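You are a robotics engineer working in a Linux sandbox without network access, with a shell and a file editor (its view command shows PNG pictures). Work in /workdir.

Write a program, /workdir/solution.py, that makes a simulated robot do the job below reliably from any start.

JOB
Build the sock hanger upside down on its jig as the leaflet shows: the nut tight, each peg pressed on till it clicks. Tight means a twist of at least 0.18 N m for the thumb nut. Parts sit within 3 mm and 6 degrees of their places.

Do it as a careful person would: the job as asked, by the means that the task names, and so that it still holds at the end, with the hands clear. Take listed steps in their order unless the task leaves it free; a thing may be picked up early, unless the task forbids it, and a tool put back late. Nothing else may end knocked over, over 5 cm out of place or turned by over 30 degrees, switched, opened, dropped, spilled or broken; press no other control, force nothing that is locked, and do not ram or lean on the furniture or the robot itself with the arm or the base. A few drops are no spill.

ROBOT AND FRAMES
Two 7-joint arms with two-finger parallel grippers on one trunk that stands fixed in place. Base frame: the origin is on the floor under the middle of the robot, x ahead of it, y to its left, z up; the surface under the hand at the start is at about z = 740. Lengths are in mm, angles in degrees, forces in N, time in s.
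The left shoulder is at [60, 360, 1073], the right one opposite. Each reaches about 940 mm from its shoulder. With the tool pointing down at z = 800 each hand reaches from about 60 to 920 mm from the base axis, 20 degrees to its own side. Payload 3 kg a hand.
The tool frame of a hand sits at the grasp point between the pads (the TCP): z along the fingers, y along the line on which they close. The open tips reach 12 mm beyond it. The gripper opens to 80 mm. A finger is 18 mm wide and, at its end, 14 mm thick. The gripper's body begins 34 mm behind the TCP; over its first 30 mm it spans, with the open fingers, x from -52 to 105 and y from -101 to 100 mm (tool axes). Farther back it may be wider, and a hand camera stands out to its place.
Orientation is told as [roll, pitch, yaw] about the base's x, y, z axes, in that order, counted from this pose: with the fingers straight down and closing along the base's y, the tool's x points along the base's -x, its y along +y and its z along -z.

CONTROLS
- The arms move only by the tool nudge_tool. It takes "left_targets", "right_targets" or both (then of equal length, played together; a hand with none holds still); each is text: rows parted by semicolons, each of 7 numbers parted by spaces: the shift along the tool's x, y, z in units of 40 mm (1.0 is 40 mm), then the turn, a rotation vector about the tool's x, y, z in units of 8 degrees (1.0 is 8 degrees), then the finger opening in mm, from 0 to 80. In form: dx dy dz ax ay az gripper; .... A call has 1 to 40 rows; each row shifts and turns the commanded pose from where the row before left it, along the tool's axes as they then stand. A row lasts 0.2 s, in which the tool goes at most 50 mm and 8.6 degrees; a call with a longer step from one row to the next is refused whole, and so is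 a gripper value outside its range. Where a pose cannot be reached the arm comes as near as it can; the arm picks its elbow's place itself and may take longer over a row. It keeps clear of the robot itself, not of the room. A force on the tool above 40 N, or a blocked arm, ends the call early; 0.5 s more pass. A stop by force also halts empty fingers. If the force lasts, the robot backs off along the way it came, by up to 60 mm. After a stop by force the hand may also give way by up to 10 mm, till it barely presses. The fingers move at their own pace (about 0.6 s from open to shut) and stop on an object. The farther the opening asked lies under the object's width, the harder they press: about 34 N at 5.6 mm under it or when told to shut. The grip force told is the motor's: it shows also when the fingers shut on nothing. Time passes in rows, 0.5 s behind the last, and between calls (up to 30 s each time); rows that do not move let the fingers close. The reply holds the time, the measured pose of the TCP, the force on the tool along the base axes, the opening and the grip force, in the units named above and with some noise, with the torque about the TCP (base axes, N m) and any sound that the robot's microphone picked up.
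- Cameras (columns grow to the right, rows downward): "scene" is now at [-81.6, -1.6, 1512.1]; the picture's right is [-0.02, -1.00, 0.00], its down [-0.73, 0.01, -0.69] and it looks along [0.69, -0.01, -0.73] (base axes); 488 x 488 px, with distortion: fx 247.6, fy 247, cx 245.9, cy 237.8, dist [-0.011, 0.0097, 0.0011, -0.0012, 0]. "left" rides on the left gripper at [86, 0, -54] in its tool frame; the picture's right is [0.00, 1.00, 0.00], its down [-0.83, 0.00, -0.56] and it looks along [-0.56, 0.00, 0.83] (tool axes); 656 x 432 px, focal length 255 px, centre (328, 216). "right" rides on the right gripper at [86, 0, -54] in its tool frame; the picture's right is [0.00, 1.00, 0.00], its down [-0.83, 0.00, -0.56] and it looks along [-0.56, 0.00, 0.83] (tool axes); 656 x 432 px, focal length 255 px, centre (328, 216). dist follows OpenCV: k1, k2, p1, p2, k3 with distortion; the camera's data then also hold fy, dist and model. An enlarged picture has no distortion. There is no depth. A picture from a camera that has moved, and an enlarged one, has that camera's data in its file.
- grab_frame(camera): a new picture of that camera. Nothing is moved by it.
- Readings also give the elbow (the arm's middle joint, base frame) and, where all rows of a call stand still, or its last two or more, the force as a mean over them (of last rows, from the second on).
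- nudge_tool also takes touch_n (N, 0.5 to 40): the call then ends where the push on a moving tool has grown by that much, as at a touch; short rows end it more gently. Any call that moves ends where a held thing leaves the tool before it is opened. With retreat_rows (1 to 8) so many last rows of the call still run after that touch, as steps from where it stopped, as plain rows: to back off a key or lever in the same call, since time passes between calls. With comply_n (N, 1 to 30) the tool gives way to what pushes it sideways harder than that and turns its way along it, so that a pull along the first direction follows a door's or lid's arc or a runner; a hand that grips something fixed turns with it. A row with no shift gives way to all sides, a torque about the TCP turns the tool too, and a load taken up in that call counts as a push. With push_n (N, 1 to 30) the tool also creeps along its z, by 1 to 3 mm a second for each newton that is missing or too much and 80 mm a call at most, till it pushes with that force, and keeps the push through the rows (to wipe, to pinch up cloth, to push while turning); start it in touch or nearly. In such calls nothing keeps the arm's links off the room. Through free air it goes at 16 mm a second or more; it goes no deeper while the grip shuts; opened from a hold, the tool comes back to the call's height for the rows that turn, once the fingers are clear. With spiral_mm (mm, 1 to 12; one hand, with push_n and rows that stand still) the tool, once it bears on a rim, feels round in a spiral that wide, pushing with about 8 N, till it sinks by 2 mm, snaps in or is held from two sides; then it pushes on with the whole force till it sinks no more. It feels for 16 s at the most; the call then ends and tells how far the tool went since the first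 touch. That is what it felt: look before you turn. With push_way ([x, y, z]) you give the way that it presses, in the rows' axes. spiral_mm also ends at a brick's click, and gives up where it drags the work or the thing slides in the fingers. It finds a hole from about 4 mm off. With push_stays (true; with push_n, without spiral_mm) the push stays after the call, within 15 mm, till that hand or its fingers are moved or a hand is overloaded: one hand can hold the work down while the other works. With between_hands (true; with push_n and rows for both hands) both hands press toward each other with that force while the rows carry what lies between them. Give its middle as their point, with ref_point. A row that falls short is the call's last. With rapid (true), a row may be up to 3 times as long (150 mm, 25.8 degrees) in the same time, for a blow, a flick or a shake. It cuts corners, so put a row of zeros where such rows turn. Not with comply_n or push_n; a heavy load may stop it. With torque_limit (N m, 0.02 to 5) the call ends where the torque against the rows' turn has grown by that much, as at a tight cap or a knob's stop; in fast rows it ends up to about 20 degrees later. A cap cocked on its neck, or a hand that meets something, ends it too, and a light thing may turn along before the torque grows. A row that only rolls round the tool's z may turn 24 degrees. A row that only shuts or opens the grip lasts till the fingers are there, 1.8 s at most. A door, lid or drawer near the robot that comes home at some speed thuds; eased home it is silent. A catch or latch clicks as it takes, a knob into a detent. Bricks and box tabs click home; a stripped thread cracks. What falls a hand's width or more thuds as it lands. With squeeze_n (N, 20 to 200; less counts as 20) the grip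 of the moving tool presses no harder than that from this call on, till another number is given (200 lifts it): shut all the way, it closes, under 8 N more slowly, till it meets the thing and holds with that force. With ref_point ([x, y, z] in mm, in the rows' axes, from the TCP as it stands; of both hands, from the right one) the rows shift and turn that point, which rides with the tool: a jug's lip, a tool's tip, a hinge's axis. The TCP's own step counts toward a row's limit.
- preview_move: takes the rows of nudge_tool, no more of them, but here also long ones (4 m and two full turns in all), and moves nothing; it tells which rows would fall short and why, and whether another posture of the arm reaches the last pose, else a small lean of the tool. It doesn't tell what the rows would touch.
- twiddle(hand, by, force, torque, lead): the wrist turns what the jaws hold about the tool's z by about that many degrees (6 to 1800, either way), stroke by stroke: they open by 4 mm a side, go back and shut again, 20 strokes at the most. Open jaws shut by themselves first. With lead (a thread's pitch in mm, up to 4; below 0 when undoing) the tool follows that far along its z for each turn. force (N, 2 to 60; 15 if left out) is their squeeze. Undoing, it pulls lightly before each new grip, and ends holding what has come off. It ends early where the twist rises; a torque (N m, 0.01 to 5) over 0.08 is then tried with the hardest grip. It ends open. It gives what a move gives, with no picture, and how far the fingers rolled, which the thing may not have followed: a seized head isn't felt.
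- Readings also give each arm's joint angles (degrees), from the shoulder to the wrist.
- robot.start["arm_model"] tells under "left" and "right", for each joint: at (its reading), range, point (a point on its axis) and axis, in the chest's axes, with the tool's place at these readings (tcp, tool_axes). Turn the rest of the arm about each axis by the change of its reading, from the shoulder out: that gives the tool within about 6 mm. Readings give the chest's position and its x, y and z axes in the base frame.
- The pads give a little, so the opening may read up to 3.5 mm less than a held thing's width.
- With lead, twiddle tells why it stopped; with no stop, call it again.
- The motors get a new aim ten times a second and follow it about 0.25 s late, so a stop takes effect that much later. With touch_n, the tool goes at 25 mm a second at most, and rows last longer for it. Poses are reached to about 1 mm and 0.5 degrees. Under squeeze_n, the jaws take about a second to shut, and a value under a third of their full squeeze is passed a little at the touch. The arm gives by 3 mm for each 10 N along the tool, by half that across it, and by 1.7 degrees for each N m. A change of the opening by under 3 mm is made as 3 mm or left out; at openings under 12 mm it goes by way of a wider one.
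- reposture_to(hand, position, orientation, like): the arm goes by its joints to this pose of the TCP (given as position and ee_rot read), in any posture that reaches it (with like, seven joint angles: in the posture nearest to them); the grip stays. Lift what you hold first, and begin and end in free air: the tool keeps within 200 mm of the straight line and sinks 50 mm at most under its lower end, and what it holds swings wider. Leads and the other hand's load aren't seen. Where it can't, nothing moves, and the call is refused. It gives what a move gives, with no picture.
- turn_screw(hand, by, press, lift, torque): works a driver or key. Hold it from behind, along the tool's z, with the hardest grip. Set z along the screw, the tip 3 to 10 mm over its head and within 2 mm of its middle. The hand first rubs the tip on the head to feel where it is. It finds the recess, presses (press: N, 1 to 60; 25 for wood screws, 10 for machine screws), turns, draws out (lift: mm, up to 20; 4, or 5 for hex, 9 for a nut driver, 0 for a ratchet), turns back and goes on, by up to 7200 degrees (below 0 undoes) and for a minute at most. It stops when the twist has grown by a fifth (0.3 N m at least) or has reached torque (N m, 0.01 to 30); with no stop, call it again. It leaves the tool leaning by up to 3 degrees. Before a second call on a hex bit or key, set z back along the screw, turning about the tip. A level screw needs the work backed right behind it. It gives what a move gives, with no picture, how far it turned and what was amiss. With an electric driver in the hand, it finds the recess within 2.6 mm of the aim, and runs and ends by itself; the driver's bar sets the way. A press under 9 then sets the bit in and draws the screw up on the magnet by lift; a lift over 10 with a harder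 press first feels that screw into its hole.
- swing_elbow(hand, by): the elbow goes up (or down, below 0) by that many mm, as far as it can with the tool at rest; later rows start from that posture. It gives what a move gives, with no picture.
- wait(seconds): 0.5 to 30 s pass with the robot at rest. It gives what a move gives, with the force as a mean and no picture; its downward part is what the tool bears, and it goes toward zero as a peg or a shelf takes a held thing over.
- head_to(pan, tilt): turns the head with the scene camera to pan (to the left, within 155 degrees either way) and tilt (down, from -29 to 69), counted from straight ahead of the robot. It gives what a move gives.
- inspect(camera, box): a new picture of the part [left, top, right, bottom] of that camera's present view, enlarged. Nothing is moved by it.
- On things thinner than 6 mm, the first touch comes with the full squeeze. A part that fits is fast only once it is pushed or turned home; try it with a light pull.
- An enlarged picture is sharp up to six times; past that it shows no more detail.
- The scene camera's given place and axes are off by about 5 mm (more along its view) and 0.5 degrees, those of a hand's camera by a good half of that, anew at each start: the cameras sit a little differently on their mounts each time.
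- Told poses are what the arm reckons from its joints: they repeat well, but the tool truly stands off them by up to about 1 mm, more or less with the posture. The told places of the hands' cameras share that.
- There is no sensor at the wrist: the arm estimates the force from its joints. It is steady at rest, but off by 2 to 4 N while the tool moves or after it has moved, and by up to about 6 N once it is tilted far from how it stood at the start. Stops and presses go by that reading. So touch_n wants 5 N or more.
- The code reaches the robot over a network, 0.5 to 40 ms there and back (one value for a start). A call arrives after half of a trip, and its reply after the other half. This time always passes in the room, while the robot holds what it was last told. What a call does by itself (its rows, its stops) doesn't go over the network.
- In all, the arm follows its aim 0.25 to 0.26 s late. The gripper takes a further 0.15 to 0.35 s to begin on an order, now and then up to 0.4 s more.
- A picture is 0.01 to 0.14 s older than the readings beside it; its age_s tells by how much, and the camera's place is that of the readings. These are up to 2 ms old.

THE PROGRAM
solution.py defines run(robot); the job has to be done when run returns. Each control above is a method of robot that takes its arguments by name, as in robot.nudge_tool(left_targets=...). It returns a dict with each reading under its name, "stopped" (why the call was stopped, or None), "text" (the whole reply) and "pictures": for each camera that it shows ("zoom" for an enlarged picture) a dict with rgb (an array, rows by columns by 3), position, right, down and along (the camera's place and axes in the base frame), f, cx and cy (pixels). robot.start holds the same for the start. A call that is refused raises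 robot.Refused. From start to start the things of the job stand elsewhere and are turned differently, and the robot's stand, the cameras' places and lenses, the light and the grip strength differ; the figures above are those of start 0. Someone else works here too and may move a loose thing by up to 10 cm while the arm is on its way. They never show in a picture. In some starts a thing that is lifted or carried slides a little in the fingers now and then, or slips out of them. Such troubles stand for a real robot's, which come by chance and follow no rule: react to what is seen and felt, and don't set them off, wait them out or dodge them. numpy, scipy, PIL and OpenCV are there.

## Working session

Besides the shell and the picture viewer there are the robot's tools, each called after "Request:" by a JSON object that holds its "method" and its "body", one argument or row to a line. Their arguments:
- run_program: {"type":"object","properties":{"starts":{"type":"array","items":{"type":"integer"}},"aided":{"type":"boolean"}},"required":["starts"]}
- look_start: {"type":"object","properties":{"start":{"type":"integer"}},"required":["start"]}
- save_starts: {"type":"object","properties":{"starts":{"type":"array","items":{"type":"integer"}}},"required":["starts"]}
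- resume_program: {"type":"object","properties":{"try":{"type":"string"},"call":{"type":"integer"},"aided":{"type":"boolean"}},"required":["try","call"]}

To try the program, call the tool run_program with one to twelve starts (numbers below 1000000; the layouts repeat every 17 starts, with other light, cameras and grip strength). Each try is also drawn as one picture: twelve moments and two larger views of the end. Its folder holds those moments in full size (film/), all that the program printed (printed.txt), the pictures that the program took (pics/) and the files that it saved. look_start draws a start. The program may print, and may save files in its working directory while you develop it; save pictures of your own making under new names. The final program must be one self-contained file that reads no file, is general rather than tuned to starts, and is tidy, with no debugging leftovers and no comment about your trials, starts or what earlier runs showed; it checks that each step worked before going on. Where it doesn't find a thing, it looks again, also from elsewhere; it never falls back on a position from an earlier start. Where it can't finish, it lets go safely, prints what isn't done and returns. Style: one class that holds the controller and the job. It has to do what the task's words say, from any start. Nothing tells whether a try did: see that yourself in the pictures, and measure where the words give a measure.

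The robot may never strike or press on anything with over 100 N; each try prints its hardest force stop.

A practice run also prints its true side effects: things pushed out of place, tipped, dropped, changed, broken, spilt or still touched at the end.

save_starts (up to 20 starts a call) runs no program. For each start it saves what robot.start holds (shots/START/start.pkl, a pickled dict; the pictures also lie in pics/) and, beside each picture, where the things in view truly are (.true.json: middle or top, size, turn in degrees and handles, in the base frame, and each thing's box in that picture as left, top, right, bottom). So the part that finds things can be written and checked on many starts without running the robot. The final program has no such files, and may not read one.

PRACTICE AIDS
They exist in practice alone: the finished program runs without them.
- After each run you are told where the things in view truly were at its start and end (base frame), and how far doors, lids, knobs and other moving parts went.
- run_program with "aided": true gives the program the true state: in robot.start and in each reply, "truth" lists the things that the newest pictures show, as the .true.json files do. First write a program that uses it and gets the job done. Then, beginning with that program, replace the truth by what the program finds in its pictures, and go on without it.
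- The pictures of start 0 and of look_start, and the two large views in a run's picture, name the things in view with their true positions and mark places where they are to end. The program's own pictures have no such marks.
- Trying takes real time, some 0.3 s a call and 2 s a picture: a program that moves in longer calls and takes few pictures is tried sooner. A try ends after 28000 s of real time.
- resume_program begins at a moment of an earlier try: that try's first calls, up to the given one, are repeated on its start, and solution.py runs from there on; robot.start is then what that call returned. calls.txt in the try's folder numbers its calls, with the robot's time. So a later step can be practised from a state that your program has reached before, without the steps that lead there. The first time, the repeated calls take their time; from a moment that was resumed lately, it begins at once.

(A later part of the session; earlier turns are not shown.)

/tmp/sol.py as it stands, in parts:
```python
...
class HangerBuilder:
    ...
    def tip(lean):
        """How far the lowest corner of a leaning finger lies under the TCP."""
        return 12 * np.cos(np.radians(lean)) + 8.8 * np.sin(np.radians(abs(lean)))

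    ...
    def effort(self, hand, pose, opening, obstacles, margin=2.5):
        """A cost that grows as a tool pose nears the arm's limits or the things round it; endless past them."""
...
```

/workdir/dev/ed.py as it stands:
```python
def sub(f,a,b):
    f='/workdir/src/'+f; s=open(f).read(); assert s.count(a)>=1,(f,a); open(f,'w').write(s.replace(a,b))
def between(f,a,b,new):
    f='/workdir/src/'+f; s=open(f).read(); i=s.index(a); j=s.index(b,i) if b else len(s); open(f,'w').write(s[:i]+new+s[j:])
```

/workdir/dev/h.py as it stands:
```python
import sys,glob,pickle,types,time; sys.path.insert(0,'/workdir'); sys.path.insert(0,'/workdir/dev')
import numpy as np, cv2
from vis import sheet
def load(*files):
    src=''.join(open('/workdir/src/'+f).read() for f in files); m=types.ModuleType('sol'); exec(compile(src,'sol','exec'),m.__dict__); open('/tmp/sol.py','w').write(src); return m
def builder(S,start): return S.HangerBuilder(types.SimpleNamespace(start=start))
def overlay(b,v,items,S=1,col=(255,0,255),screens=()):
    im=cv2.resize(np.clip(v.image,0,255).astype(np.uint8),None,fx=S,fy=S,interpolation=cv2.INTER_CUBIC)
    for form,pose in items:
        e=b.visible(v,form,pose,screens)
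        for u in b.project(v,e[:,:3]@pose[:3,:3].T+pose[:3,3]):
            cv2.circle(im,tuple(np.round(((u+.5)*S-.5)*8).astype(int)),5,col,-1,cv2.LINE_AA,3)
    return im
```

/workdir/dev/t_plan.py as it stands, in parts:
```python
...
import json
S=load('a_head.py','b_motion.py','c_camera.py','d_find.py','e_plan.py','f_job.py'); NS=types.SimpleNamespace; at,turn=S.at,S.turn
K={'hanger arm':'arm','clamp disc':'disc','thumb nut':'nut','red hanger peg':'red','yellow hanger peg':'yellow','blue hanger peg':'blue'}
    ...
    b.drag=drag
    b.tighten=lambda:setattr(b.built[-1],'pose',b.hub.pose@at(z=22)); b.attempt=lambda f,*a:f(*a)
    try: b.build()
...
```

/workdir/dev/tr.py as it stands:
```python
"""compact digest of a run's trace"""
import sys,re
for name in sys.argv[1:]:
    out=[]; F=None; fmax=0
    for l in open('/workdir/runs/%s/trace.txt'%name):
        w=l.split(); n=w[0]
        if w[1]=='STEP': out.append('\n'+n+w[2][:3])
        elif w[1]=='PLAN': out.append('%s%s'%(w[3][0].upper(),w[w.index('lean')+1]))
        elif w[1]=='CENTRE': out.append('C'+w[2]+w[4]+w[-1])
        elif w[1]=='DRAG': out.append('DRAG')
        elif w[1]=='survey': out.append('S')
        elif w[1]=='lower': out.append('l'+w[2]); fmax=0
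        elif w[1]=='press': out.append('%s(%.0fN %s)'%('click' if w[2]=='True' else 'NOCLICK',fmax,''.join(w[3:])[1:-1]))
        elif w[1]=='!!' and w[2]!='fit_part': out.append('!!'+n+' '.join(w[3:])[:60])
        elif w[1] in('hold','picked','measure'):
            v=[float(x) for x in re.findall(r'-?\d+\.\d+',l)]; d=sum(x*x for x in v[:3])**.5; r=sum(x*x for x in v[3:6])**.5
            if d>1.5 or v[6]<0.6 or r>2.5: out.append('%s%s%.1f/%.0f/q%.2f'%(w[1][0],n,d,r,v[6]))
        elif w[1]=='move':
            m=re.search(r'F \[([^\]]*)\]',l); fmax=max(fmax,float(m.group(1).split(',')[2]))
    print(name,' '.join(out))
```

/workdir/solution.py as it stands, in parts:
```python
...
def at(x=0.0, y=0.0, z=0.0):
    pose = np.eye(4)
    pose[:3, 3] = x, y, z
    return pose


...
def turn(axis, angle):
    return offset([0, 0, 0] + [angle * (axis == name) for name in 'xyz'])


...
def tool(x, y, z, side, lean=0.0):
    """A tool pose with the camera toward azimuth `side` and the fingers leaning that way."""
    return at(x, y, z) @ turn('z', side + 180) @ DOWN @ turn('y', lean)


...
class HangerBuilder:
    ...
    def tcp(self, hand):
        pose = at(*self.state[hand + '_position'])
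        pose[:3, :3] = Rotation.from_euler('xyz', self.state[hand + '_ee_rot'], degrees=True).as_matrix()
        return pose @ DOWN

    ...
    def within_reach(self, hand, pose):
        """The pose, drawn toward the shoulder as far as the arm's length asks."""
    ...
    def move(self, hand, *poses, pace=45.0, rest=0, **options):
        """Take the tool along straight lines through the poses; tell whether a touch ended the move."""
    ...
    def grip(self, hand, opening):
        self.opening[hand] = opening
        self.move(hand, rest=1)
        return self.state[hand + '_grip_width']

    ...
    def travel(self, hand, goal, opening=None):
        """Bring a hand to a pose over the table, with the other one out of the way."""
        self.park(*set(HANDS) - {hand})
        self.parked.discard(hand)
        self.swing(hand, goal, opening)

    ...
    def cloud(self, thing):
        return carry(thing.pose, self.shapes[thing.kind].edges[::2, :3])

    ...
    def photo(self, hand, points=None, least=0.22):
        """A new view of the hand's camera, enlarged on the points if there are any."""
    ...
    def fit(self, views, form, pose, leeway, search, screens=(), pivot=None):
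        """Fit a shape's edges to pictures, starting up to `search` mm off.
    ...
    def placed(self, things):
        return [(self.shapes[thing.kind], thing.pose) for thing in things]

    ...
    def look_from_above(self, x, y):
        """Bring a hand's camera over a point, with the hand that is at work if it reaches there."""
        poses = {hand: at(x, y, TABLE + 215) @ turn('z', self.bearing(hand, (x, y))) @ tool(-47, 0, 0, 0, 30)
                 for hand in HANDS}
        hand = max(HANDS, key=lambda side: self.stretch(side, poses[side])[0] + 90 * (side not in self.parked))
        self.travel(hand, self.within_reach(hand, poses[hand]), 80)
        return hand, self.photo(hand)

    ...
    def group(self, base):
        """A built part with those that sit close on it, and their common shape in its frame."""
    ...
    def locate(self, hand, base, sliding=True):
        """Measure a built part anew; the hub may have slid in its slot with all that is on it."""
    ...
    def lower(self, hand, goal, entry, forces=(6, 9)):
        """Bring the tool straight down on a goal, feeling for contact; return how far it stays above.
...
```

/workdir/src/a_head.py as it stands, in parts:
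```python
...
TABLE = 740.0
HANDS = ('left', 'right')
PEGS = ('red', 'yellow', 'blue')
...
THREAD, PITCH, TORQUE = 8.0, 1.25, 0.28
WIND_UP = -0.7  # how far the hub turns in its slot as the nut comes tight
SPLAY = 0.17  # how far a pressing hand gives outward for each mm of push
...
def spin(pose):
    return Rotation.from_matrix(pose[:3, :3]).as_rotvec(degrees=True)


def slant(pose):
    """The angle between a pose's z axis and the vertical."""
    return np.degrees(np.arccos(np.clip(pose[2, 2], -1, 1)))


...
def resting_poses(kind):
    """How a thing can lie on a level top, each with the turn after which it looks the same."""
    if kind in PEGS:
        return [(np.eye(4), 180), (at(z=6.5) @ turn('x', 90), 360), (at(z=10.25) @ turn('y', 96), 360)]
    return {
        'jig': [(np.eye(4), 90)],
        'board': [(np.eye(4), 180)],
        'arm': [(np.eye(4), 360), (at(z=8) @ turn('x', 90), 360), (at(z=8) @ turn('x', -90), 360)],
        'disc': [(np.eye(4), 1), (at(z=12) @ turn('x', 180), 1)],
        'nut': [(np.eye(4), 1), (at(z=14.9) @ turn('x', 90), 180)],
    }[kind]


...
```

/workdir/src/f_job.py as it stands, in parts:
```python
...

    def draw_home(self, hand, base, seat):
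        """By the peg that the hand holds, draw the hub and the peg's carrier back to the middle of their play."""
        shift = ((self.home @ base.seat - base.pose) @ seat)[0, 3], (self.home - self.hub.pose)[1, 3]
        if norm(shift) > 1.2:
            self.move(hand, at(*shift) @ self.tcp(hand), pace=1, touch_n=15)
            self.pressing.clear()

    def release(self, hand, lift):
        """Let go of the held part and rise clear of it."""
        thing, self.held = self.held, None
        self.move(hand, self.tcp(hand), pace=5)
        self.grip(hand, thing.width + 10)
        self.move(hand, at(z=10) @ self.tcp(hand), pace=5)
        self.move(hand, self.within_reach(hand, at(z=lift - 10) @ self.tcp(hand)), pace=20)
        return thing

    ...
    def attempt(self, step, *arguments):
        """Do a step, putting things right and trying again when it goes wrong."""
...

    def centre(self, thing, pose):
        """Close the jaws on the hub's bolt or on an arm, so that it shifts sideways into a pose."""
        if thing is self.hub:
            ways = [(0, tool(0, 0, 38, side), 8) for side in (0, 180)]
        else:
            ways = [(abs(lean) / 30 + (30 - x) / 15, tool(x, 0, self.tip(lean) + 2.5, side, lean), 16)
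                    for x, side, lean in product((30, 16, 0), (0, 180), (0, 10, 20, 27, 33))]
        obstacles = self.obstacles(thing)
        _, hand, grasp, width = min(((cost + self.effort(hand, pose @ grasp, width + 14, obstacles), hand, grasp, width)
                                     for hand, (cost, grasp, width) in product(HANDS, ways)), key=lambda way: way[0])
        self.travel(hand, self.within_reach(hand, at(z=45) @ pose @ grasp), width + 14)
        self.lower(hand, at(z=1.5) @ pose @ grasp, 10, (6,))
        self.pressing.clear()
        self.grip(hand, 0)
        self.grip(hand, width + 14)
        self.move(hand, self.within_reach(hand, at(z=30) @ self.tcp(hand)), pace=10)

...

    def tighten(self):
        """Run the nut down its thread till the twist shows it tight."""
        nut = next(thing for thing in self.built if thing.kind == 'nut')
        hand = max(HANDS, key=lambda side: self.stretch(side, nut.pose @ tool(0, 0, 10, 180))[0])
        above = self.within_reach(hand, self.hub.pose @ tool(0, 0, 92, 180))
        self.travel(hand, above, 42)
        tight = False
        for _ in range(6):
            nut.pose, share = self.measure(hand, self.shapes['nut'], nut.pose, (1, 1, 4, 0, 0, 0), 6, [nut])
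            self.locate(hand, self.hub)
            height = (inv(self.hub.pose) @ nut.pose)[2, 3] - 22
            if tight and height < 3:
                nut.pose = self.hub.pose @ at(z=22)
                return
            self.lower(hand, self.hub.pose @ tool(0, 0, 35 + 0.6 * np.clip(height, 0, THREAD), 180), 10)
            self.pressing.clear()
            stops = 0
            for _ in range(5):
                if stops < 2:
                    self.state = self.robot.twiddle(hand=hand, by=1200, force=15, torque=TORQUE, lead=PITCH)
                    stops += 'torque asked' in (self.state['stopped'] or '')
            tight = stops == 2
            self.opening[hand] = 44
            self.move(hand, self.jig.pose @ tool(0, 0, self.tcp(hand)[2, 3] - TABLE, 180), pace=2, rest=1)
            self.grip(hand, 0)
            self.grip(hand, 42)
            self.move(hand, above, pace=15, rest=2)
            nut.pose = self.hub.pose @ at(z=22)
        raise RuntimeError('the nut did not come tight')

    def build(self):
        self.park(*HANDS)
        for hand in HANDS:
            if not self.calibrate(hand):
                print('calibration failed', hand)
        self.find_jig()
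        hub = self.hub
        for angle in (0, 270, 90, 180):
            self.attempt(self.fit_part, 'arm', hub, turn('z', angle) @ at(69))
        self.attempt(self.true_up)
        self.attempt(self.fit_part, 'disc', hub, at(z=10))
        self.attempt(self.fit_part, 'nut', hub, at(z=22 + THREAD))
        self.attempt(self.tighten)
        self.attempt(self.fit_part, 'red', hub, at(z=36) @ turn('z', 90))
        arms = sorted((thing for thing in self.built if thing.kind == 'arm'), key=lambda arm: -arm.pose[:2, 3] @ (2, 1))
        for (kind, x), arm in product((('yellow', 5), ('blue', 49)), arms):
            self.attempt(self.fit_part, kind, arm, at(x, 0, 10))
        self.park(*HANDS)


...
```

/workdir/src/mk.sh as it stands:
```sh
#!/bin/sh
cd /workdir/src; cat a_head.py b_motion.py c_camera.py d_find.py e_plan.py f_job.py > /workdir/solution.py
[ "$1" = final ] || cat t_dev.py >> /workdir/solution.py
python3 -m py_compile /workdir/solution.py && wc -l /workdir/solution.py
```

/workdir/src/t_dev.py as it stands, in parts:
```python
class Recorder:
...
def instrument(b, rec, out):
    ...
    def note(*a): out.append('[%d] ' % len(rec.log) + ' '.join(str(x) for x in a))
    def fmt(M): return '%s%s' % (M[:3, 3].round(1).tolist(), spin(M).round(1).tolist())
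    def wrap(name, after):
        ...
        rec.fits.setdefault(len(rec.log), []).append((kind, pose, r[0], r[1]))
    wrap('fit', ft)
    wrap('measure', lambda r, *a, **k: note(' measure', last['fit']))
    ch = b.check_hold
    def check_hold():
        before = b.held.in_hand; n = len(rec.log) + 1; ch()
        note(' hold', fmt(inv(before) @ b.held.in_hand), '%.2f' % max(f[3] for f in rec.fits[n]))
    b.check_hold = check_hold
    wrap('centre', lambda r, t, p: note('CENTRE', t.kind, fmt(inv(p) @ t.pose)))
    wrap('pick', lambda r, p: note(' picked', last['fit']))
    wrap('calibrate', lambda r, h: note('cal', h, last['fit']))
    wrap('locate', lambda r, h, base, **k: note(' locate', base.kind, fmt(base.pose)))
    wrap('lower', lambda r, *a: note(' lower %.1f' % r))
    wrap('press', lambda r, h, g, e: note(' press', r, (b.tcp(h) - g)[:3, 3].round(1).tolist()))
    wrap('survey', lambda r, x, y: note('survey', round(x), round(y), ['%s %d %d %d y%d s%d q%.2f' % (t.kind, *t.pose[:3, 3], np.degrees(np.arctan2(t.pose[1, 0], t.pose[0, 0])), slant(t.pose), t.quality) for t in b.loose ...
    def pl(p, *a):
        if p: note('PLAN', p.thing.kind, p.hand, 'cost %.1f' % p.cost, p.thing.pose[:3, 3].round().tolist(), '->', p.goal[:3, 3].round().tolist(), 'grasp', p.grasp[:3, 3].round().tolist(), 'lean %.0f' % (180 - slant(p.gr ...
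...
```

Request:
{"method": "run_program", "body": {
  "starts": [13,9,3]
}}

```text
start 13: the program ran to its end; ended at 1025 s after 567 calls; force stops 0; side effects: none; picture: runs/023_start13/film.png
truly, at the start (base frame, mm): hanger arm middle [645.0, 238.0, 749.0], turned -102.0 degrees; hanger arm middle [699.0, 213.0, 749.0], turned -96.0 degrees; hanger arm middle [753.0, 147.0, 749.0], turned -106.0 degrees; hanger arm middle [821.0, 160.0, 749.0], turned -94.0 degrees; clamp disc middle [837.0, 295.0, 746.0], turned -54.0 degrees; yellow hanger peg middle [702.0, -198.0, 779.0], turned -94.0 degrees; blue hanger peg middle [743.0, -261.0, 779.0], turned -94.0 degrees; yellow hanger peg middle [697.0, -288.0, 779.0], turned -94.0 degrees; blue hanger peg middle [746.0, -201.0, 779.0], turned -94.0 degrees; yellow hanger peg middle [739.0, -321.0, 779.0], turned -94.0 degrees; blue hanger peg middle [700.0, -228.0, 779.0], turned -94.0 degrees; yellow hanger peg middle [744.0, -231.0, 779.0], turned -94.0 degrees; blue hanger peg middle [695.0, -318.0, 779.0], turned -94.0 degrees; thumb nut middle [879.0, 76.0, 746.0], turned -101.0 degrees; red hanger peg middle [699.0, -258.0, 779.0], turned -94.0 degrees; hanger hub middle [775.0, -20.0, 806.0], turned -90.0 degrees
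truly, at the end (base frame, mm): hanger arm middle [774.0, -89.0, 825.0], turned -91.0 degrees; hanger arm middle [843.0, -20.0, 825.0], turned 1.0 degrees; hanger arm middle [774.0, 49.0, 825.0], turned 91.0 degrees; hanger arm middle [706.0, -18.0, 825.0], turned 179.0 degrees; clamp disc middle [774.0, -20.0, 832.0], turned -84.0 degrees; yellow hanger peg middle [773.0, -95.0, 855.0], turned -91.0 degrees; blue hanger peg middle [774.0, 98.0, 855.0], turned -89.0 degrees; yellow hanger peg middle [848.0, -20.0, 856.0], turned -179.0 degrees; blue hanger peg middle [657.0, -17.0, 855.0], turned 179.0 degrees; yellow hanger peg middle [701.0, -18.0, 855.0], turned 178.0 degrees; blue hanger peg middle [773.0, -139.0, 855.0], turned -90.0 degrees; yellow hanger peg middle [774.0, 54.0, 855.0], turned 91.0 degrees; thumb nut middle [775.0, -21.0, 844.0], turned -152.0 degrees; red hanger peg middle [775.0, -21.0, 881.0], turned -91.0 degrees

start 9: the program ran to its end; ended at 1087 s after 597 calls; force stops 0; side effects: none; picture: runs/023_start9/film.png
truly, at the start (base frame, mm): hanger arm middle [600.0, 192.0, 749.0], turned -97.0 degrees; hanger arm middle [662.0, 140.0, 749.0], turned -81.0 degrees; hanger arm middle [736.0, 208.0, 749.0], turned -100.0 degrees; hanger arm middle [794.0, 291.0, 749.0], turned -103.0 degrees; clamp disc middle [927.0, 295.0, 746.0], turned -119.0 degrees; yellow hanger peg middle [674.0, -240.0, 779.0], turned -118.0 degrees; blue hanger peg middle [684.0, -313.0, 779.0], turned -118.0 degrees; yellow hanger peg middle [631.0, -319.0, 779.0], turned -118.0 degrees; blue hanger peg middle [712.0, -260.0, 779.0], turned -118.0 degrees; yellow hanger peg middle [656.0, -366.0, 779.0], turned -118.0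 degrees; blue hanger peg middle [660.0, -266.0, 779.0], turned -118.0 degrees; yellow hanger peg middle [698.0, -287.0, 779.0], turned -118.0 degrees; blue hanger peg middle [617.0, -346.0, 779.0], turned -118.0 degrees; thumb nut middle [833.0, 92.0, 746.0], turned -60.0 degrees; red hanger peg middle [645.0, -293.0, 779.0], turned -118.0 degrees; hanger hub middle [775.0, -20.0, 806.0], turned -90.0 degrees
truly, at the end (base frame, mm): hanger arm middle [706.0, -18.0, 825.0], turned 178.0 degrees; hanger arm middle [775.0, -89.0, 825.0], turned -89.0 degrees; hanger arm middle [775.0, 49.0, 825.0], turned 90.0 degrees; hanger arm middle [844.0, -18.0, 825.0], turned 2.0 degrees; clamp disc middle [775.0, -19.0, 832.0], turned -150.0 degrees; yellow hanger peg middle [775.0, 54.0, 855.0], turned 89.0 degrees; blue hanger peg middle [776.0, -139.0, 855.0], turned -88.0 degrees; yellow hanger peg middle [849.0, -18.0, 855.0], turned 1.0 degrees; blue hanger peg middle [775.0, 98.0, 855.0], turned 89.0 degrees; yellow hanger peg middle [775.0, -94.0, 855.0], turned -89.0 degrees; blue hanger peg middle [657.0, -17.0, 855.0], turned 178.0 degrees; yellow hanger peg middle [701.0, -18.0, 855.0], turned 178.0 degrees; thumb nut middle [775.0, -20.0, 844.0], turned -116.0 degrees; red hanger peg middle [775.0, -20.0, 881.0], turned -90.0 degrees; peg board middle [665.0, -304.0, 749.0], turned -118.0 degrees

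start 3: the program ran to its end; ended at 962 s after 553 calls; force stops 0; side effects: none; picture: runs/023_start3/film.png
truly, at the start (base frame, mm): hanger arm middle [596.0, 201.0, 749.0], turned -88.0 degrees; hanger arm middle [690.0, 219.0, 749.0], turned -112.0 degrees; hanger arm middle [756.0, 215.0, 749.0], turned -91.0 degrees; hanger arm middle [818.0, 247.0, 749.0], turned -88.0 degrees; clamp disc middle [884.0, 309.0, 746.0], turned -68.0 degrees; yellow hanger peg middle [715.0, -245.0, 779.0], turned -58.0 degrees; blue hanger peg middle [784.0, -273.0, 779.0], turned -58.0 degrees; yellow hanger peg middle [763.0, -322.0, 779.0], turned -58.0 degrees; blue hanger peg middle [753.0, -222.0, 779.0], turned -58.0 degrees; yellow hanger peg middle [816.0, -324.0, 779.0], turned -58.0 degrees; blue hanger peg middle [731.0, -271.0, 779.0], turned -58.0 degrees; yellow hanger peg middle [769.0, -248.0, 779.0], turned -58.0 degrees; blue hanger peg middle [778.0, -347.0, 779.0], turned -58.0 degrees; thumb nut middle [902.0, 101.0, 746.0], turned -112.0 degrees; red hanger peg middle [747.0, -296.0, 779.0], turned -58.0 degrees; peg board middle [766.0, -285.0, 749.0], turned -58.0 degrees
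truly, at the end (base frame, mm): hanger arm middle [844.0, -25.0, 825.0], turned -2.0 degrees; hanger arm middle [777.0, 47.0, 825.0], turned 88.0 degrees; hanger arm middle [706.0, -22.0, 825.0], turned -179.0 degrees; hanger arm middle [774.0, -91.0, 825.0], turned -90.0 degrees; clamp disc middle [775.0, -23.0, 832.0], turned -101.0 degrees; yellow hanger peg middle [777.0, 52.0, 855.0], turned 88.0 degrees; blue hanger peg middle [779.0, 96.0, 856.0], turned -91.0 degrees; yellow hanger peg middle [849.0, -25.0, 855.0], turned -2.0 degrees; blue hanger peg middle [774.0, -140.0, 855.0], turned 92.0 degrees; yellow hanger peg middle [701.0, -22.0, 855.0], turned -179.0 degrees; blue hanger peg middle [657.0, -23.0, 855.0], turned -179.0 degrees; yellow hanger peg middle [774.0, -96.0, 855.0], turned 93.0 degrees; thumb nut middle [775.0, -22.0, 844.0], turned -159.0 degrees; red hanger peg middle [775.0, -22.0, 881.0], turned -92.0 degrees
Trouble: the blue peg slipped out of the fingers
```

```bash
cd /workdir/dev; cp ../solution.py /workdir/dev/sol_023.py; python3 tr.py 023_start13 023_start9 023_start3
```

```text
023_start13 
[12]arm S L20 l0.0 
[46]arm R12 p[56]1.7/0/q0.93 l-0.2 m[72]2.3/0/q0.83 
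[73]arm L0 l0.2 
[97]arm L0 p[105]1.5/0/q0.90 l0.2 
[123]tru l-1.5 Chub-2.0,-0.1] m[144]2.8/0/q0.78 m[148]2.2/2/q0.94 l-1.8 Carm1.1,0.6] l-0.8 Carm1.6,1.1] l-1.9 Carm2.0,1.5] l-2.3 Carm2.8,2.7] m[200]1.5/2/q0.95 m[201]1.8/2/q0.90 m[202]2.4/3/q0.92 
[202]dis L10 l-0.0 
[227]nut L20 DRAG l4.0 S L20 l-0.3 
[265]tig l-2.1 
[285]red S R0 l6.2 click(13N -0.4,0.2,0.6) 
[318]yel S R19 m[337]3.3/4/q0.90 l6.4 click(11N -0.3,0.3,1.4) 
[352]yel R19 p[360]0.6/3/q0.93 m[365]3.8/3/q0.94 l6.5 click(16N -0.9,-0.0,0.7) 
[382]yel R0 m[395]1.7/2/q0.83 l6.4 click(18N -1.0,0.5,0.5) 
[415]yel R0 l6.4 click(14N -0.2,0.2,0.3) 
[443]blu R40 l6.4 click(20N -0.4,-0.3,0.4) 
[474]blu R33 l6.6 click(14N -0.1,0.2,0.3) 
[505]blu R0 l6.2 click(26N -0.2,-0.7,-0.3) 
[537]blu R0 l6.4 click(19N -0.2,0.3,0.2)
023_start9 
[13]arm S L20 m[41]1.5/0/q0.85 l-0.5 
[51]arm R12 l-0.0 
[77]arm L0 l-0.5 m[102]1.7/1/q0.99 
[102]arm L0 l-0.2 m[125]1.5/2/q0.97 
[125]tru l-1.5 Chub-2.2,-1.2] m[145]3.5/1/q0.74 l-2.3 Chub1.3,-0.0] l-1.9 Carm1.6,1.3] l-1.5 Carm1.3,1.6] l-1.4 Carm1.5,1.2] 
[197]dis L38 l0.4 
[222]nut L10 DRAG l4.6 S L10 DRAG l4.4 S L20 DRAG l2.1 S L20 p[273]0.4/3/q0.84 l-0.2 
[289]tig l-1.6 m[311]1.9/0/q0.86 m[312]2.3/1/q0.53 
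[312]red S R0 l6.5 click(26N -0.7,0.2,0.1) 
[347]yel S R19 m[365]2.9/2/q0.94 l6.4 click(15N -0.7,-0.5,0.8) 
[384]yel R15 l6.4 click(17N -0.5,-0.5,0.5) 
[413]yel R0 l7.3 click(18N 0.0,-0.0,1.0) 
[442]yel R0 m[455]2.2/2/q0.95 l7.0 click(24N 0.1,-0.4,0.8) 
[472]blu R40 l6.7 click(21N -0.3,0.1,0.4) 
[504]blu R33 l6.5 click(20N -0.8,0.0,0.5) m[534]1.6/0/q0.85 
[535]blu R0 l5.5 click(14N 0.0,-0.7,0.1) m[563]2.0/1/q0.77 
[564]blu R0 m[576]2.2/0/q0.95 l7.3 click(21N 0.3,-0.4,0.8)
023_start3 
[13]arm S L20 l-0.1 
[49]arm L20 l-0.3 
[74]arm L0 l-0.1 
[99]arm L0 l0.1 m[122]1.5/2/q0.91 
[122]tru m[129]1.7/1/q0.95 m[130]1.5/2/q0.85 l-1.8 Carm1.2,0.9] l-1.2 Carm1.3,0.9] l-1.2 Carm1.4,1.4] 
[172]dis L20 l0.3 
[196]nut L33 DRAG l4.0 S L33 l-0.3 
[236]tig l-1.2 m[257]1.0/0/q0.56 
[257]red S R0 p[269]1.8/1/q0.93 l6.3 click(14N -0.0,-0.1,-0.0) 
[293]yel S R19 l7.0 click(22N -0.2,-0.2,0.6) 
[330]yel R15 l7.3 click(25N -1.2,0.3,0.7) 
[362]yel R0 p[370]0.6/3/q0.99 m[375]2.2/3/q0.87 l6.2 click(12N -0.1,-0.3,0.6) m[390]2.4/2/q0.88 
[391]yel R0 p[399]1.5/1/q0.90 l7.7 click(24N 0.1,0.1,0.8) 
[422]blu R40 m[435]2.5/1/q0.92 l6.3 click(18N -0.1,-0.8,0.8) 
[452]blu R33 !![462]the blue peg slipped out of the fingers S R33 m[481]1.8/1/q0.90 l6.8 click(12N -0.4,0.1,2.0) 
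[496]blu R0 l5.8 click(14N -0.9,-0.7,0.3) m[524]2.1/2/q0.93 
[525]blu R0 l6.3 click(12N -0.1,-0.3,0.6)
```

```bash
cd /workdir/dev; cat > yaw.py <<'E'
import sys,re
for name in sys.argv[1:]:
    out=[]
    for l in open('/workdir/runs/%s/trace.txt'%name):
        w=l.split()
        if w[1]=='STEP': out.append('|'+w[2][:3])
        if w[1]=='CENTRE': out.append('C')
        if w[1]=='locate':
            x,y,z,_,_,a=[float(v) for v in re.findall(r'-?\d+\.\d+',l)]
            if w[2]=='hub': out.append('h%.1f'%(y+20.4))
            else:
                k=round(a/90)%4; out.append('%s%+.1f'%(['X','Y','x','y'][k],(a+45)%90-45)+('(%.1f)'%(y+20.4-(0,69,0,-69)[k]) if 1 else ''))
    s=' '.join(out); print(name,s[s.index('|tru'):])
E
python3 yaw.py 023_start13 023_start9 023_start3
```

```text
023_start13 |tru h-1.7 C h1.0 X-0.2(1.2) y+0.3(1.3) Y+0.7(1.0) x+1.9(-0.8) C C C C h1.2 X-1.3(0.4) y-1.4(1.7) Y-1.1(0.6) x-1.1(1.9) |dis h0.3 h0.2 |nut h0.2 h0.2 |tig h0.9 h0.6 |red h-0.1 h0.2 |yel X+2.0(2.0) X+2.4(2.8) |yel Y+1.8(0.1) Y+1.1(-0.5) |yel y-0.1(-0.3) y-0.2(-0.3) |yel x-1.0(1.0) x-0.9(1.0) |blu X+1.7(1.2) X+1.6(0.9) |blu Y+1.1(-0.8) Y+0.4(-0.5) |blu y-0.6(0.5) y-0.7(0.1) |blu x-1.5(1.5) x-1.6(1.6)
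023_start9 |tru h-0.9 C h2.6 C h1.5 X+0.0(1.0) y+0.5(0.9) Y+0.8(1.2) x+0.3(0.9) C C C |dis h0.3 h-0.5 |nut h-0.6 h-1.5 |tig h-0.9 h1.3 |red h0.7 h0.4 |yel X+2.3(3.2) X+2.0(2.9) |yel Y+0.5(1.4) Y+0.8(1.3) |yel y+1.4(0.3) y+0.5(0.0) |yel x-1.6(1.8) x-1.6(1.8) |blu X+1.7(2.1) X+1.7(1.9) |blu Y+0.1(0.7) Y-0.3(1.0) |blu y+1.3(0.0) y+0.1(-0.1) |blu x-2.1(3.7) x-1.8(2.5)
023_start3 |tru h-0.4 X+0.1(-0.2) y+0.0(-1.2) Y+0.6(-0.2) x+0.3(-0.4) C C C h-0.5 X-1.1(-1.7) y-1.0(-1.1) Y-1.4(-0.6) x+0.2(-0.5) |dis h-0.5 h0.3 |nut h0.3 h0.8 |tig h0.6 h-0.4 |red h-0.8 h-1.1 |yel X+0.4(-1.5) X-0.2(-0.9) |yel Y+0.0(-0.2) Y+1.1(-0.1) |yel y+2.9(0.5) y+0.9(-0.8) |yel x+1.5(-1.9) x+1.8(-2.2) |blu X-1.0(-2.8) X-0.9(-2.3) |blu Y-0.1(-0.9) Y-0.5(-1.1) |blu y+1.8(-0.4) y+0.2(-1.6) |blu x+0.8(-1.6) x+0.7(-1.6)
```

```bash
cd /workdir/src; cat > t_exp.py <<'E'

RESUME = ('023_start3', 257)


def job(b, note):
    arms = [t for t in b.built if t.kind == 'arm']
    yaw = lambda p: (np.degrees(np.arctan2(p[1, 0], p[0, 0])) + 45) % 90 - 45
    def report(tag):
        hand = 'right'; o = []
        for pose in (b.home @ tool(0, 0, 92, 180), b.home @ tool(0, 0, 70, 225), b.home @ tool(0, 0, 70, 135)):
            b.travel(hand, b.within_reach(hand, pose), 80)
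            m, form = b.group(b.hub); v = b.photo(hand, b.cloud(b.hub)); scr = v.fingers + b.placed(arms)
            o.append('/'.join('%.1f' % yaw(b.fit([v], form, at(*b.hub.pose[:3, 3]) @ turn('z', a), (3, 3, 0, 0, 0, 4), 3, scr)[0]) for a in (-1.2, 1.2)))
        tr = [t['yaw'] for t in b.robot.grab_frame(camera=hand).get('truth', []) if t['name'] == 'hanger hub']
        hand, _ = b.look_from_above(*b.home[:2, 3]); b.locate(hand, b.hub)
        for a in arms: b.locate(hand, a, sliding=False)
        print(tag, 'true', tr, 'hub', o, b.hub.pose[:2, 3].round(1), '%.1f' % yaw(b.hub.pose), 'XyYx', ['%.1f' % yaw(a.pose) for a in arms])
    report('start')
    arm = arms[3]
    for angle in (2, -2, -3.5, 3.5, 0):
        hand = 'right'; grasp = tool(16, 0, 14.5, 0); pose = arm.pose
        b.travel(hand, at(z=45) @ pose @ grasp, 30); b.lower(hand, at(z=1.5) @ pose @ grasp, 10, (6,)); b.pressing.clear(); b.grip(hand, 0)
        goal = at(*b.hub.pose[:3, 3]) @ turn('z', angle) @ arm.seat @ grasp
        b.move(hand, goal, pace=1, rest=2); print('  tool yaw %.1f' % yaw(b.tcp(hand)), b.state[hand + '_force'], b.state[hand + '_wrist_torque'], b.state[hand + '_grip_width'])
        b.grip(hand, 30); b.move(hand, at(z=30) @ b.tcp(hand), pace=10)
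        report(angle)
E
./mk.sh; cat t_exp.py >> ../solution.py
```

```text
1269 /workdir/solution.py
```

Request:
{"method": "resume_program", "body": {
  "try": "023_start3",
  "call": 257,
  "aided": true
}}

```text
start 3: the program ran to its end; ended at 795 s after 174 calls; force stops 0; side effects: none; picture: runs/024_start3/film.png
truly, at the start (base frame, mm): hanger arm middle [596.0, 201.0, 749.0], turned -88.0 degrees; hanger arm middle [690.0, 219.0, 749.0], turned -112.0 degrees; hanger arm middle [756.0, 215.0, 749.0], turned -91.0 degrees; hanger arm middle [818.0, 247.0, 749.0], turned -88.0 degrees; clamp disc middle [884.0, 309.0, 746.0], turned -68.0 degrees; yellow hanger peg middle [715.0, -245.0, 779.0], turned -58.0 degrees; blue hanger peg middle [784.0, -273.0, 779.0], turned -58.0 degrees; yellow hanger peg middle [763.0, -322.0, 779.0], turned -58.0 degrees; blue hanger peg middle [753.0, -222.0, 779.0], turned -58.0 degrees; yellow hanger peg middle [816.0, -324.0, 779.0], turned -58.0 degrees; blue hanger peg middle [731.0, -271.0, 779.0], turned -58.0 degrees; yellow hanger peg middle [769.0, -248.0, 779.0], turned -58.0 degrees; blue hanger peg middle [778.0, -347.0, 779.0], turned -58.0 degrees; thumb nut middle [902.0, 101.0, 746.0], turned -112.0 degrees; red hanger peg middle [747.0, -296.0, 779.0], turned -58.0 degrees; peg board middle [766.0, -285.0, 749.0], turned -58.0 degrees
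truly, at the end (base frame, mm): hanger arm middle [844.0, -27.0, 825.0], turned -1.0 degrees; hanger arm middle [777.0, 43.0, 825.0], turned 89.0 degrees; hanger arm middle [706.0, -25.0, 825.0], turned -180.0 degrees; hanger arm middle [775.0, -94.0, 825.0], turned -90.0 degrees; clamp disc middle [775.0, -26.0, 832.0], turned -101.0 degrees; yellow hanger peg middle [715.0, -245.0, 779.0], turned -58.0 degrees; blue hanger peg middle [784.0, -273.0, 779.0], turned -58.0 degrees; yellow hanger peg middle [763.0, -322.0, 779.0], turned -58.0 degrees; blue hanger peg middle [753.0, -222.0, 779.0], turned -58.0 degrees; yellow hanger peg middle [816.0, -324.0, 779.0], turned -58.0 degrees; blue hanger peg middle [731.0, -271.0, 779.0], turned -58.0 degrees; yellow hanger peg middle [769.0, -248.0, 779.0], turned -58.0 degrees; blue hanger peg middle [778.0, -347.0, 779.0], turned -58.0 degrees; thumb nut middle [775.0, -25.0, 844.0], turned -158.0 degrees; red hanger peg middle [747.0, -296.0, 779.0], turned -58.0 degrees; hanger hub middle [775.0, -25.0, 806.0], turned -91.0 degrees
start true [-89.0] hub ['0.8/1.2', '0.2/0.4', '0.3/0.6'] [775.6 -21.6] -0.7 XyYx ['0.6', '2.4', '0.8', '3.2']
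  tool yaw 2.1 [-0.8, -0.7, -0.1] [0.07, -0.18, 0.05] 14.9
2 true [-90.0] hub ['-1.8/-0.0', '-0.8/-0.6', '-1.4/0.1'] [775.6 -23.3] -1.3 XyYx ['-0.6', '1.2', '-0.4', '2.0']
  tool yaw -1.0 [-2.9, -6.0, 3.7] [0.04, -0.04, 0.48] 15.2
-2 true [-91.0] hub ['-0.7/-0.5', '-1.8/-1.1', '-1.6/-1.5'] [775.1 -24.4] -1.3 XyYx ['-1.7', '0.1', '-1.6', '0.8']
  tool yaw -2.6 [-2.5, -5.5, 0.4] [0.25, -0.36, 0.5] 15.2
-3.5 true [-91.0] hub ['-2.4/-2.3', '-1.2/-0.5', '-1.7/-1.4'] [775.4 -24.4] -1.2 XyYx ['-1.8', '-0.2', '-1.8', '-0.4']
  tool yaw 3.1 [3.2, 2.3, -0.6] [0.12, -0.1, -0.06] 14.9
3.5 true [-89.0] hub ['-0.2/1.1', '0.8/1.1', '0.5/0.8'] [775.3 -24.3] -1.0 XyYx ['0.7', '2.2', '0.7', '2.1']
  tool yaw 0.1 [-0.5, -1.0, -0.5] [-0.15, -0.13, 0.09] 14.9
0 true [-91.0] hub ['-2.3/-0.9', '-1.1/-0.8', '-1.2/-0.2'] [775.5 -26. ] -1.8 XyYx ['-1.3', '0.1', '-1.4', '-0.0']
```

```bash
cd /workdir/src; PYTHONPATH=/workdir/dev python3 - <<'E'
from ed import *
sub('a_head.py',"WIND_UP = -0.7  # how far the hub turns in its slot as the nut comes tight","PLAY = 1.2  # how far the hub can turn in its slot; the nut winds it clockwise to that stop")
between('f_job.py',"    def draw_home(","    def release(",'''    def draw_home(self, hand, base, seat):
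        """By the part that the hand still holds, draw the hub and the arm to the middle of their play."""
        tcp = self.tcp(hand)
        if self.held.kind == 'arm':
            goal = self.home @ turn('z', -PLAY) @ seat @ at(0.4) @ inv(self.held.in_hand)
            self.move(hand, at(z=tcp[2, 3] - goal[2, 3] + 0.5) @ goal, pace=0.7, touch_n=10)
        elif self.held.kind in PEGS:
            shift = ((self.home @ base.seat - base.pose) @ seat)[0, 3], (self.home - self.hub.pose)[1, 3]
            if norm(shift) > 1.2:
                self.move(hand, at(*shift) @ tcp, pace=1, touch_n=10)
        self.pressing.clear()

''')
sub('f_job.py',"""        if kind in PEGS:
            self.draw_home(hand, base, seat)
""","""        self.move(hand, self.tcp(hand), pace=5)
        self.draw_home(hand, base, seat)
""")
sub('f_job.py',"""        thing, self.held = self.held, None
        self.move(hand, self.tcp(hand), pace=5)
""","""        thing, self.held = self.held, None
        if hand in self.pressing:
            self.move(hand, self.tcp(hand), pace=5)
""")
between('f_job.py',"    def centre(self, thing, pose):","    def tighten(self):",'''    def twist(self, arm, way):
        """Take a clamped arm by its sides and turn it on its pin against the hub's stop."""
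        obstacles = self.obstacles(arm)
        grasps = [tool(x, 0, self.tip(lean) + 3, side, lean)
                  for x, side, lean in product((16, 0, -12), (0, 180), (0, 10, 20, 27))]
        hand, grasp = min(product(HANDS, grasps), key=lambda option: self.effort(
            option[0], arm.pose @ option[1], 28, obstacles) - slant(option[1]) / 20)
        self.travel(hand, self.within_reach(hand, at(z=45) @ arm.pose @ grasp), 28)
        self.locate(hand, arm)
        self.lower(hand, at(z=1.5) @ arm.pose @ grasp, 10, (6,))
        self.grip(hand, 0)
        straight = at(*(self.hub.pose - self.home)[:3, 3]) @ self.home @ turn('z', way * PLAY) @ arm.seat @ grasp
        middle = straight[:3, 3]
        self.move(hand, straight, at(*middle) @ turn('z', 3 * way) @ at(*-middle) @ straight, pace=1, rest=2)
        self.grip(hand, 28)
        self.move(hand, self.within_reach(hand, at(z=30) @ self.tcp(hand)), pace=10)

    def crooked_arms(self):
        """The arms that stand too far aside of their places on the hub, each with the way that it has to turn."""
        hand, _ = self.look_from_above(*self.home[:2, 3])
        self.locate(hand, self.hub)
        arms = [thing for thing in self.built if thing.kind == 'arm']
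        for arm in arms:
            self.locate(hand, arm, sliding=False)
        frame = at(*(self.hub.pose - self.home)[:3, 3]) @ self.home
        asides = np.array([(inv(frame @ arm.seat) @ arm.pose)[1, 3] for arm in arms])
        self.asides = asides
        asides = asides - asides.mean().clip(-1.4, 1.4)
        return [(arm, -np.sign(aside)) for arm, aside in zip(arms, asides) if abs(aside) > 1.8]

    def clamp(self):
        """Tighten the nut, and true up the arms that have shifted under the disc."""
        self.tighten()
        for _ in range(2):
            if not (crooked := self.crooked_arms()):
                break
            for arm, way in crooked:
                self.twist(arm, way)
            self.tighten()

''')
sub('f_job.py',"""            self.opening[hand] = 44
            self.move(hand, self.jig.pose @ tool(0, 0, self.tcp(hand)[2, 3] - TABLE, 180), pace=2, rest=1)
            self.grip(hand, 0)
            self.grip(hand, 42)
            self.move(hand, above, pace=15, rest=2)
""","""            self.grip(hand, 42)
            self.move(hand, at(z=25) @ self.tcp(hand), above, pace=15, rest=2)
""")
sub('f_job.py',"        self.attempt(self.true_up)\n","")
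sub('f_job.py',"self.attempt(self.tighten)","self.attempt(self.clamp)")
sub('f_job.py',"for angle in (0, 270, 90, 180):","for angle in (270, 90, 0, 180):")
sub('t_dev.py',"""    wrap('centre', lambda r, t, p: note('CENTRE', t.kind, fmt(inv(p) @ t.pose)))""","""    wrap('twist', lambda r, t, w: note('CENTRE', t.kind, '', w, w))
    def crooked(r):
        tr = [t['yaw'] + 90 for l in rec.log[-14:] if isinstance(l[2], dict) for t in l[2].get('truth', []) if t['name'] == 'hanger hub']
        note('ASIDE', 'yYXx', b.asides.round(1), 'yaw', [round(float(spin(inv(t.seat) @ t.pose)[2]), 1) for t in b.built if t.kind == 'arm'], 'true hub', tr[-1:])
    wrap('crooked_arms', crooked)""")
E
sed -i "s/        elif w\[1\]=='DRAG'/        elif w[1]=='ASIDE': out.append(' '.join(w[2:]))\n        elif w[1]=='DRAG'/" ../dev/tr.py; ./mk.sh; sed -n '/def tighten/,/def build/p' f_job.py; cd ../dev; OMP_NUM_THREADS=1 timeout 500 python3 - <<'E'
import re
s=open('t_plan.py').read().replace("b.tighten=lambda:","b.clamp=lambda:"); open('t_plan.py','w').write(s)
E
OMP_NUM_THREADS=1 timeout 550 python3 t_plan.py 1 2 4
```

```text
1280 /workdir/solution.py
    def tighten(self):
        """Run the nut down its thread till the twist shows it tight."""
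        nut = next(thing for thing in self.built if thing.kind == 'nut')
        hand = max(HANDS, key=lambda side: self.stretch(side, nut.pose @ tool(0, 0, 10, 180))[0])
        above = self.within_reach(hand, self.hub.pose @ tool(0, 0, 92, 180))
        self.travel(hand, above, 42)
        tight = False
        for _ in range(6):
            nut.pose, share = self.measure(hand, self.shapes['nut'], nut.pose, (1, 1, 4, 0, 0, 0), 6, [nut])
            self.locate(hand, self.hub)
            height = (inv(self.hub.pose) @ nut.pose)[2, 3] - 22
            if tight and height < 3:
                nut.pose = self.hub.pose @ at(z=22)
                return
            self.lower(hand, self.hub.pose @ tool(0, 0, 35 + 0.6 * np.clip(height, 0, THREAD), 180), 10)
            self.pressing.clear()
            stops = 0
            for _ in range(5):
                if stops < 2:
                    self.state = self.robot.twiddle(hand=hand, by=1200, force=15, torque=TORQUE, lead=PITCH)
                    stops += 'torque asked' in (self.state['stopped'] or '')
            tight = stops == 2
            self.grip(hand, 42)
            self.move(hand, at(z=25) @ self.tcp(hand), above, pace=15, rest=2)
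            nut.pose = self.hub.pose @ at(z=22)
        raise RuntimeError('the nut did not come tight')

    def build(self):
1 5s aR12/0:6 aL0/-22:6 aL20/-22:8 aL38/-22:4 RELAY aL0/-22:2 dL20/19:4 nL33/16:4 rR0/57:4 yR19/57:8 yR15/57:8 yR0/57:4 yR0/57:3 bR40/52:6 bR33/52:6 bR0/52:2 bR0/52:1
2 5s aR12/16:8 aL0/-22:3 aL20/-22:8 aL0/-22:2 dL10/18:4 nL46/16:6 rR0/57:4 yR19/57:8 yR15/57:8 yR0/57:3 yR0/57:3 bR40/52:6 bR33/52:6 bR0/52:2 bR19/52:3
4 5s aR0/-22:2 aL0/-22:3 aL20/-22:8 aL0/-22:5 dL46/19:6 nL27/16:5 rR0/57:4 yR19/57:8 yR15/57:8 yR0/57:3 yR0/57:3 bR40/52:6 bR33/52:6 bR0/52:2 bR0/52:1
```

```bash
cd /workdir/dev; (OMP_NUM_THREADS=1 timeout 550 python3 t_plan.py 0 3 5 6 7 8 9 > /tmp/p1.txt &  OMP_NUM_THREADS=1 timeout 550 python3 t_plan.py 10 11 12 13 14 15 16 > /tmp/p2.txt; wait); cat /tmp/p1.txt /tmp/p2.txt | sed 's/ rR0.*bR[0-9]*\/5[0-9]:[0-9]*$/ ..ok/'
```

```text
0 4s aR38/-22:6 aL0/-22:3 aL20/-22:9 aL10/-22:7 dL20/19:4 nL33/16:5 ..ok
3 6s aR12/-22:3 aL0/-22:3 aL20/-22:8 aL0/-22:2 dL20/19:4 DRAG[ 0. 70.]/3 nL33/16:4 ..ok
5 4s aR12/16:7 aL0/-22:3 aL20/-22:8 aL0/-22:3 dL20/19:4 nL42/16:6 ..ok
6 4s aR12/-12:5 aL0/-22:3 aL20/-22:8 aL0/-22:3 dL10/18:4 nL27/16:5 ..ok
7 8s aR33/-22:5 aL0/-22:4 aL20/-22:10 aL27/-22:3 RELAY aL0/-22:2 dL33/20:5 DRAG[ 0. 70.]/3 nL10/15:3 ..ok
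8 5s aR12/-22:4 aL0/-22:3 aL20/-22:9 aL0/-22:2 dL10/18:4 nL20/16:3 ..ok
9 7s aR12/-22:3 aL0/-22:3 aL20/-22:8 aL0/-22:2 dL38/20:5 DRAG[-35.  61.]/4 nL46/16:4 ..ok
10 5s aR12/-22:3 aL0/-22:3 aL20/-22:9 aL0/-22:2 dL27/19:5 nL27/16:4 ..ok
11 5s aR38/-22:5 aL0/-22:3 aL20/-22:8 aL0/-22:2 dL20/19:4 nL27/16:4 ..ok
12 5s aR12/-12:5 aL0/-22:4 aL20/-22:9 aL0/-22:2 dL10/18:4 nL33/16:4 ..ok
13 6s aR12/16:7 aL0/-22:2 aL20/-22:9 aL0/-22:3 dL10/18:4 DRAG[ 0. 70.]/4 nL20/16:4 ..ok
14 4s aR12/-22:3 aL0/-22:3 aL20/-22:8 aL0/-22:2 dL20/19:4 nL33/16:4 ..ok
15 4s aR0/-22:2 aL0/-22:3 aL20/-22:8 aL0/-22:2 dL20/19:4 nL27/16:4 ..ok
16 4s aR0/-22:2 aL0/-22:3 aL20/-22:8 aL0/-22:2 dL42/20:6 nL20/16:3 ..ok
```

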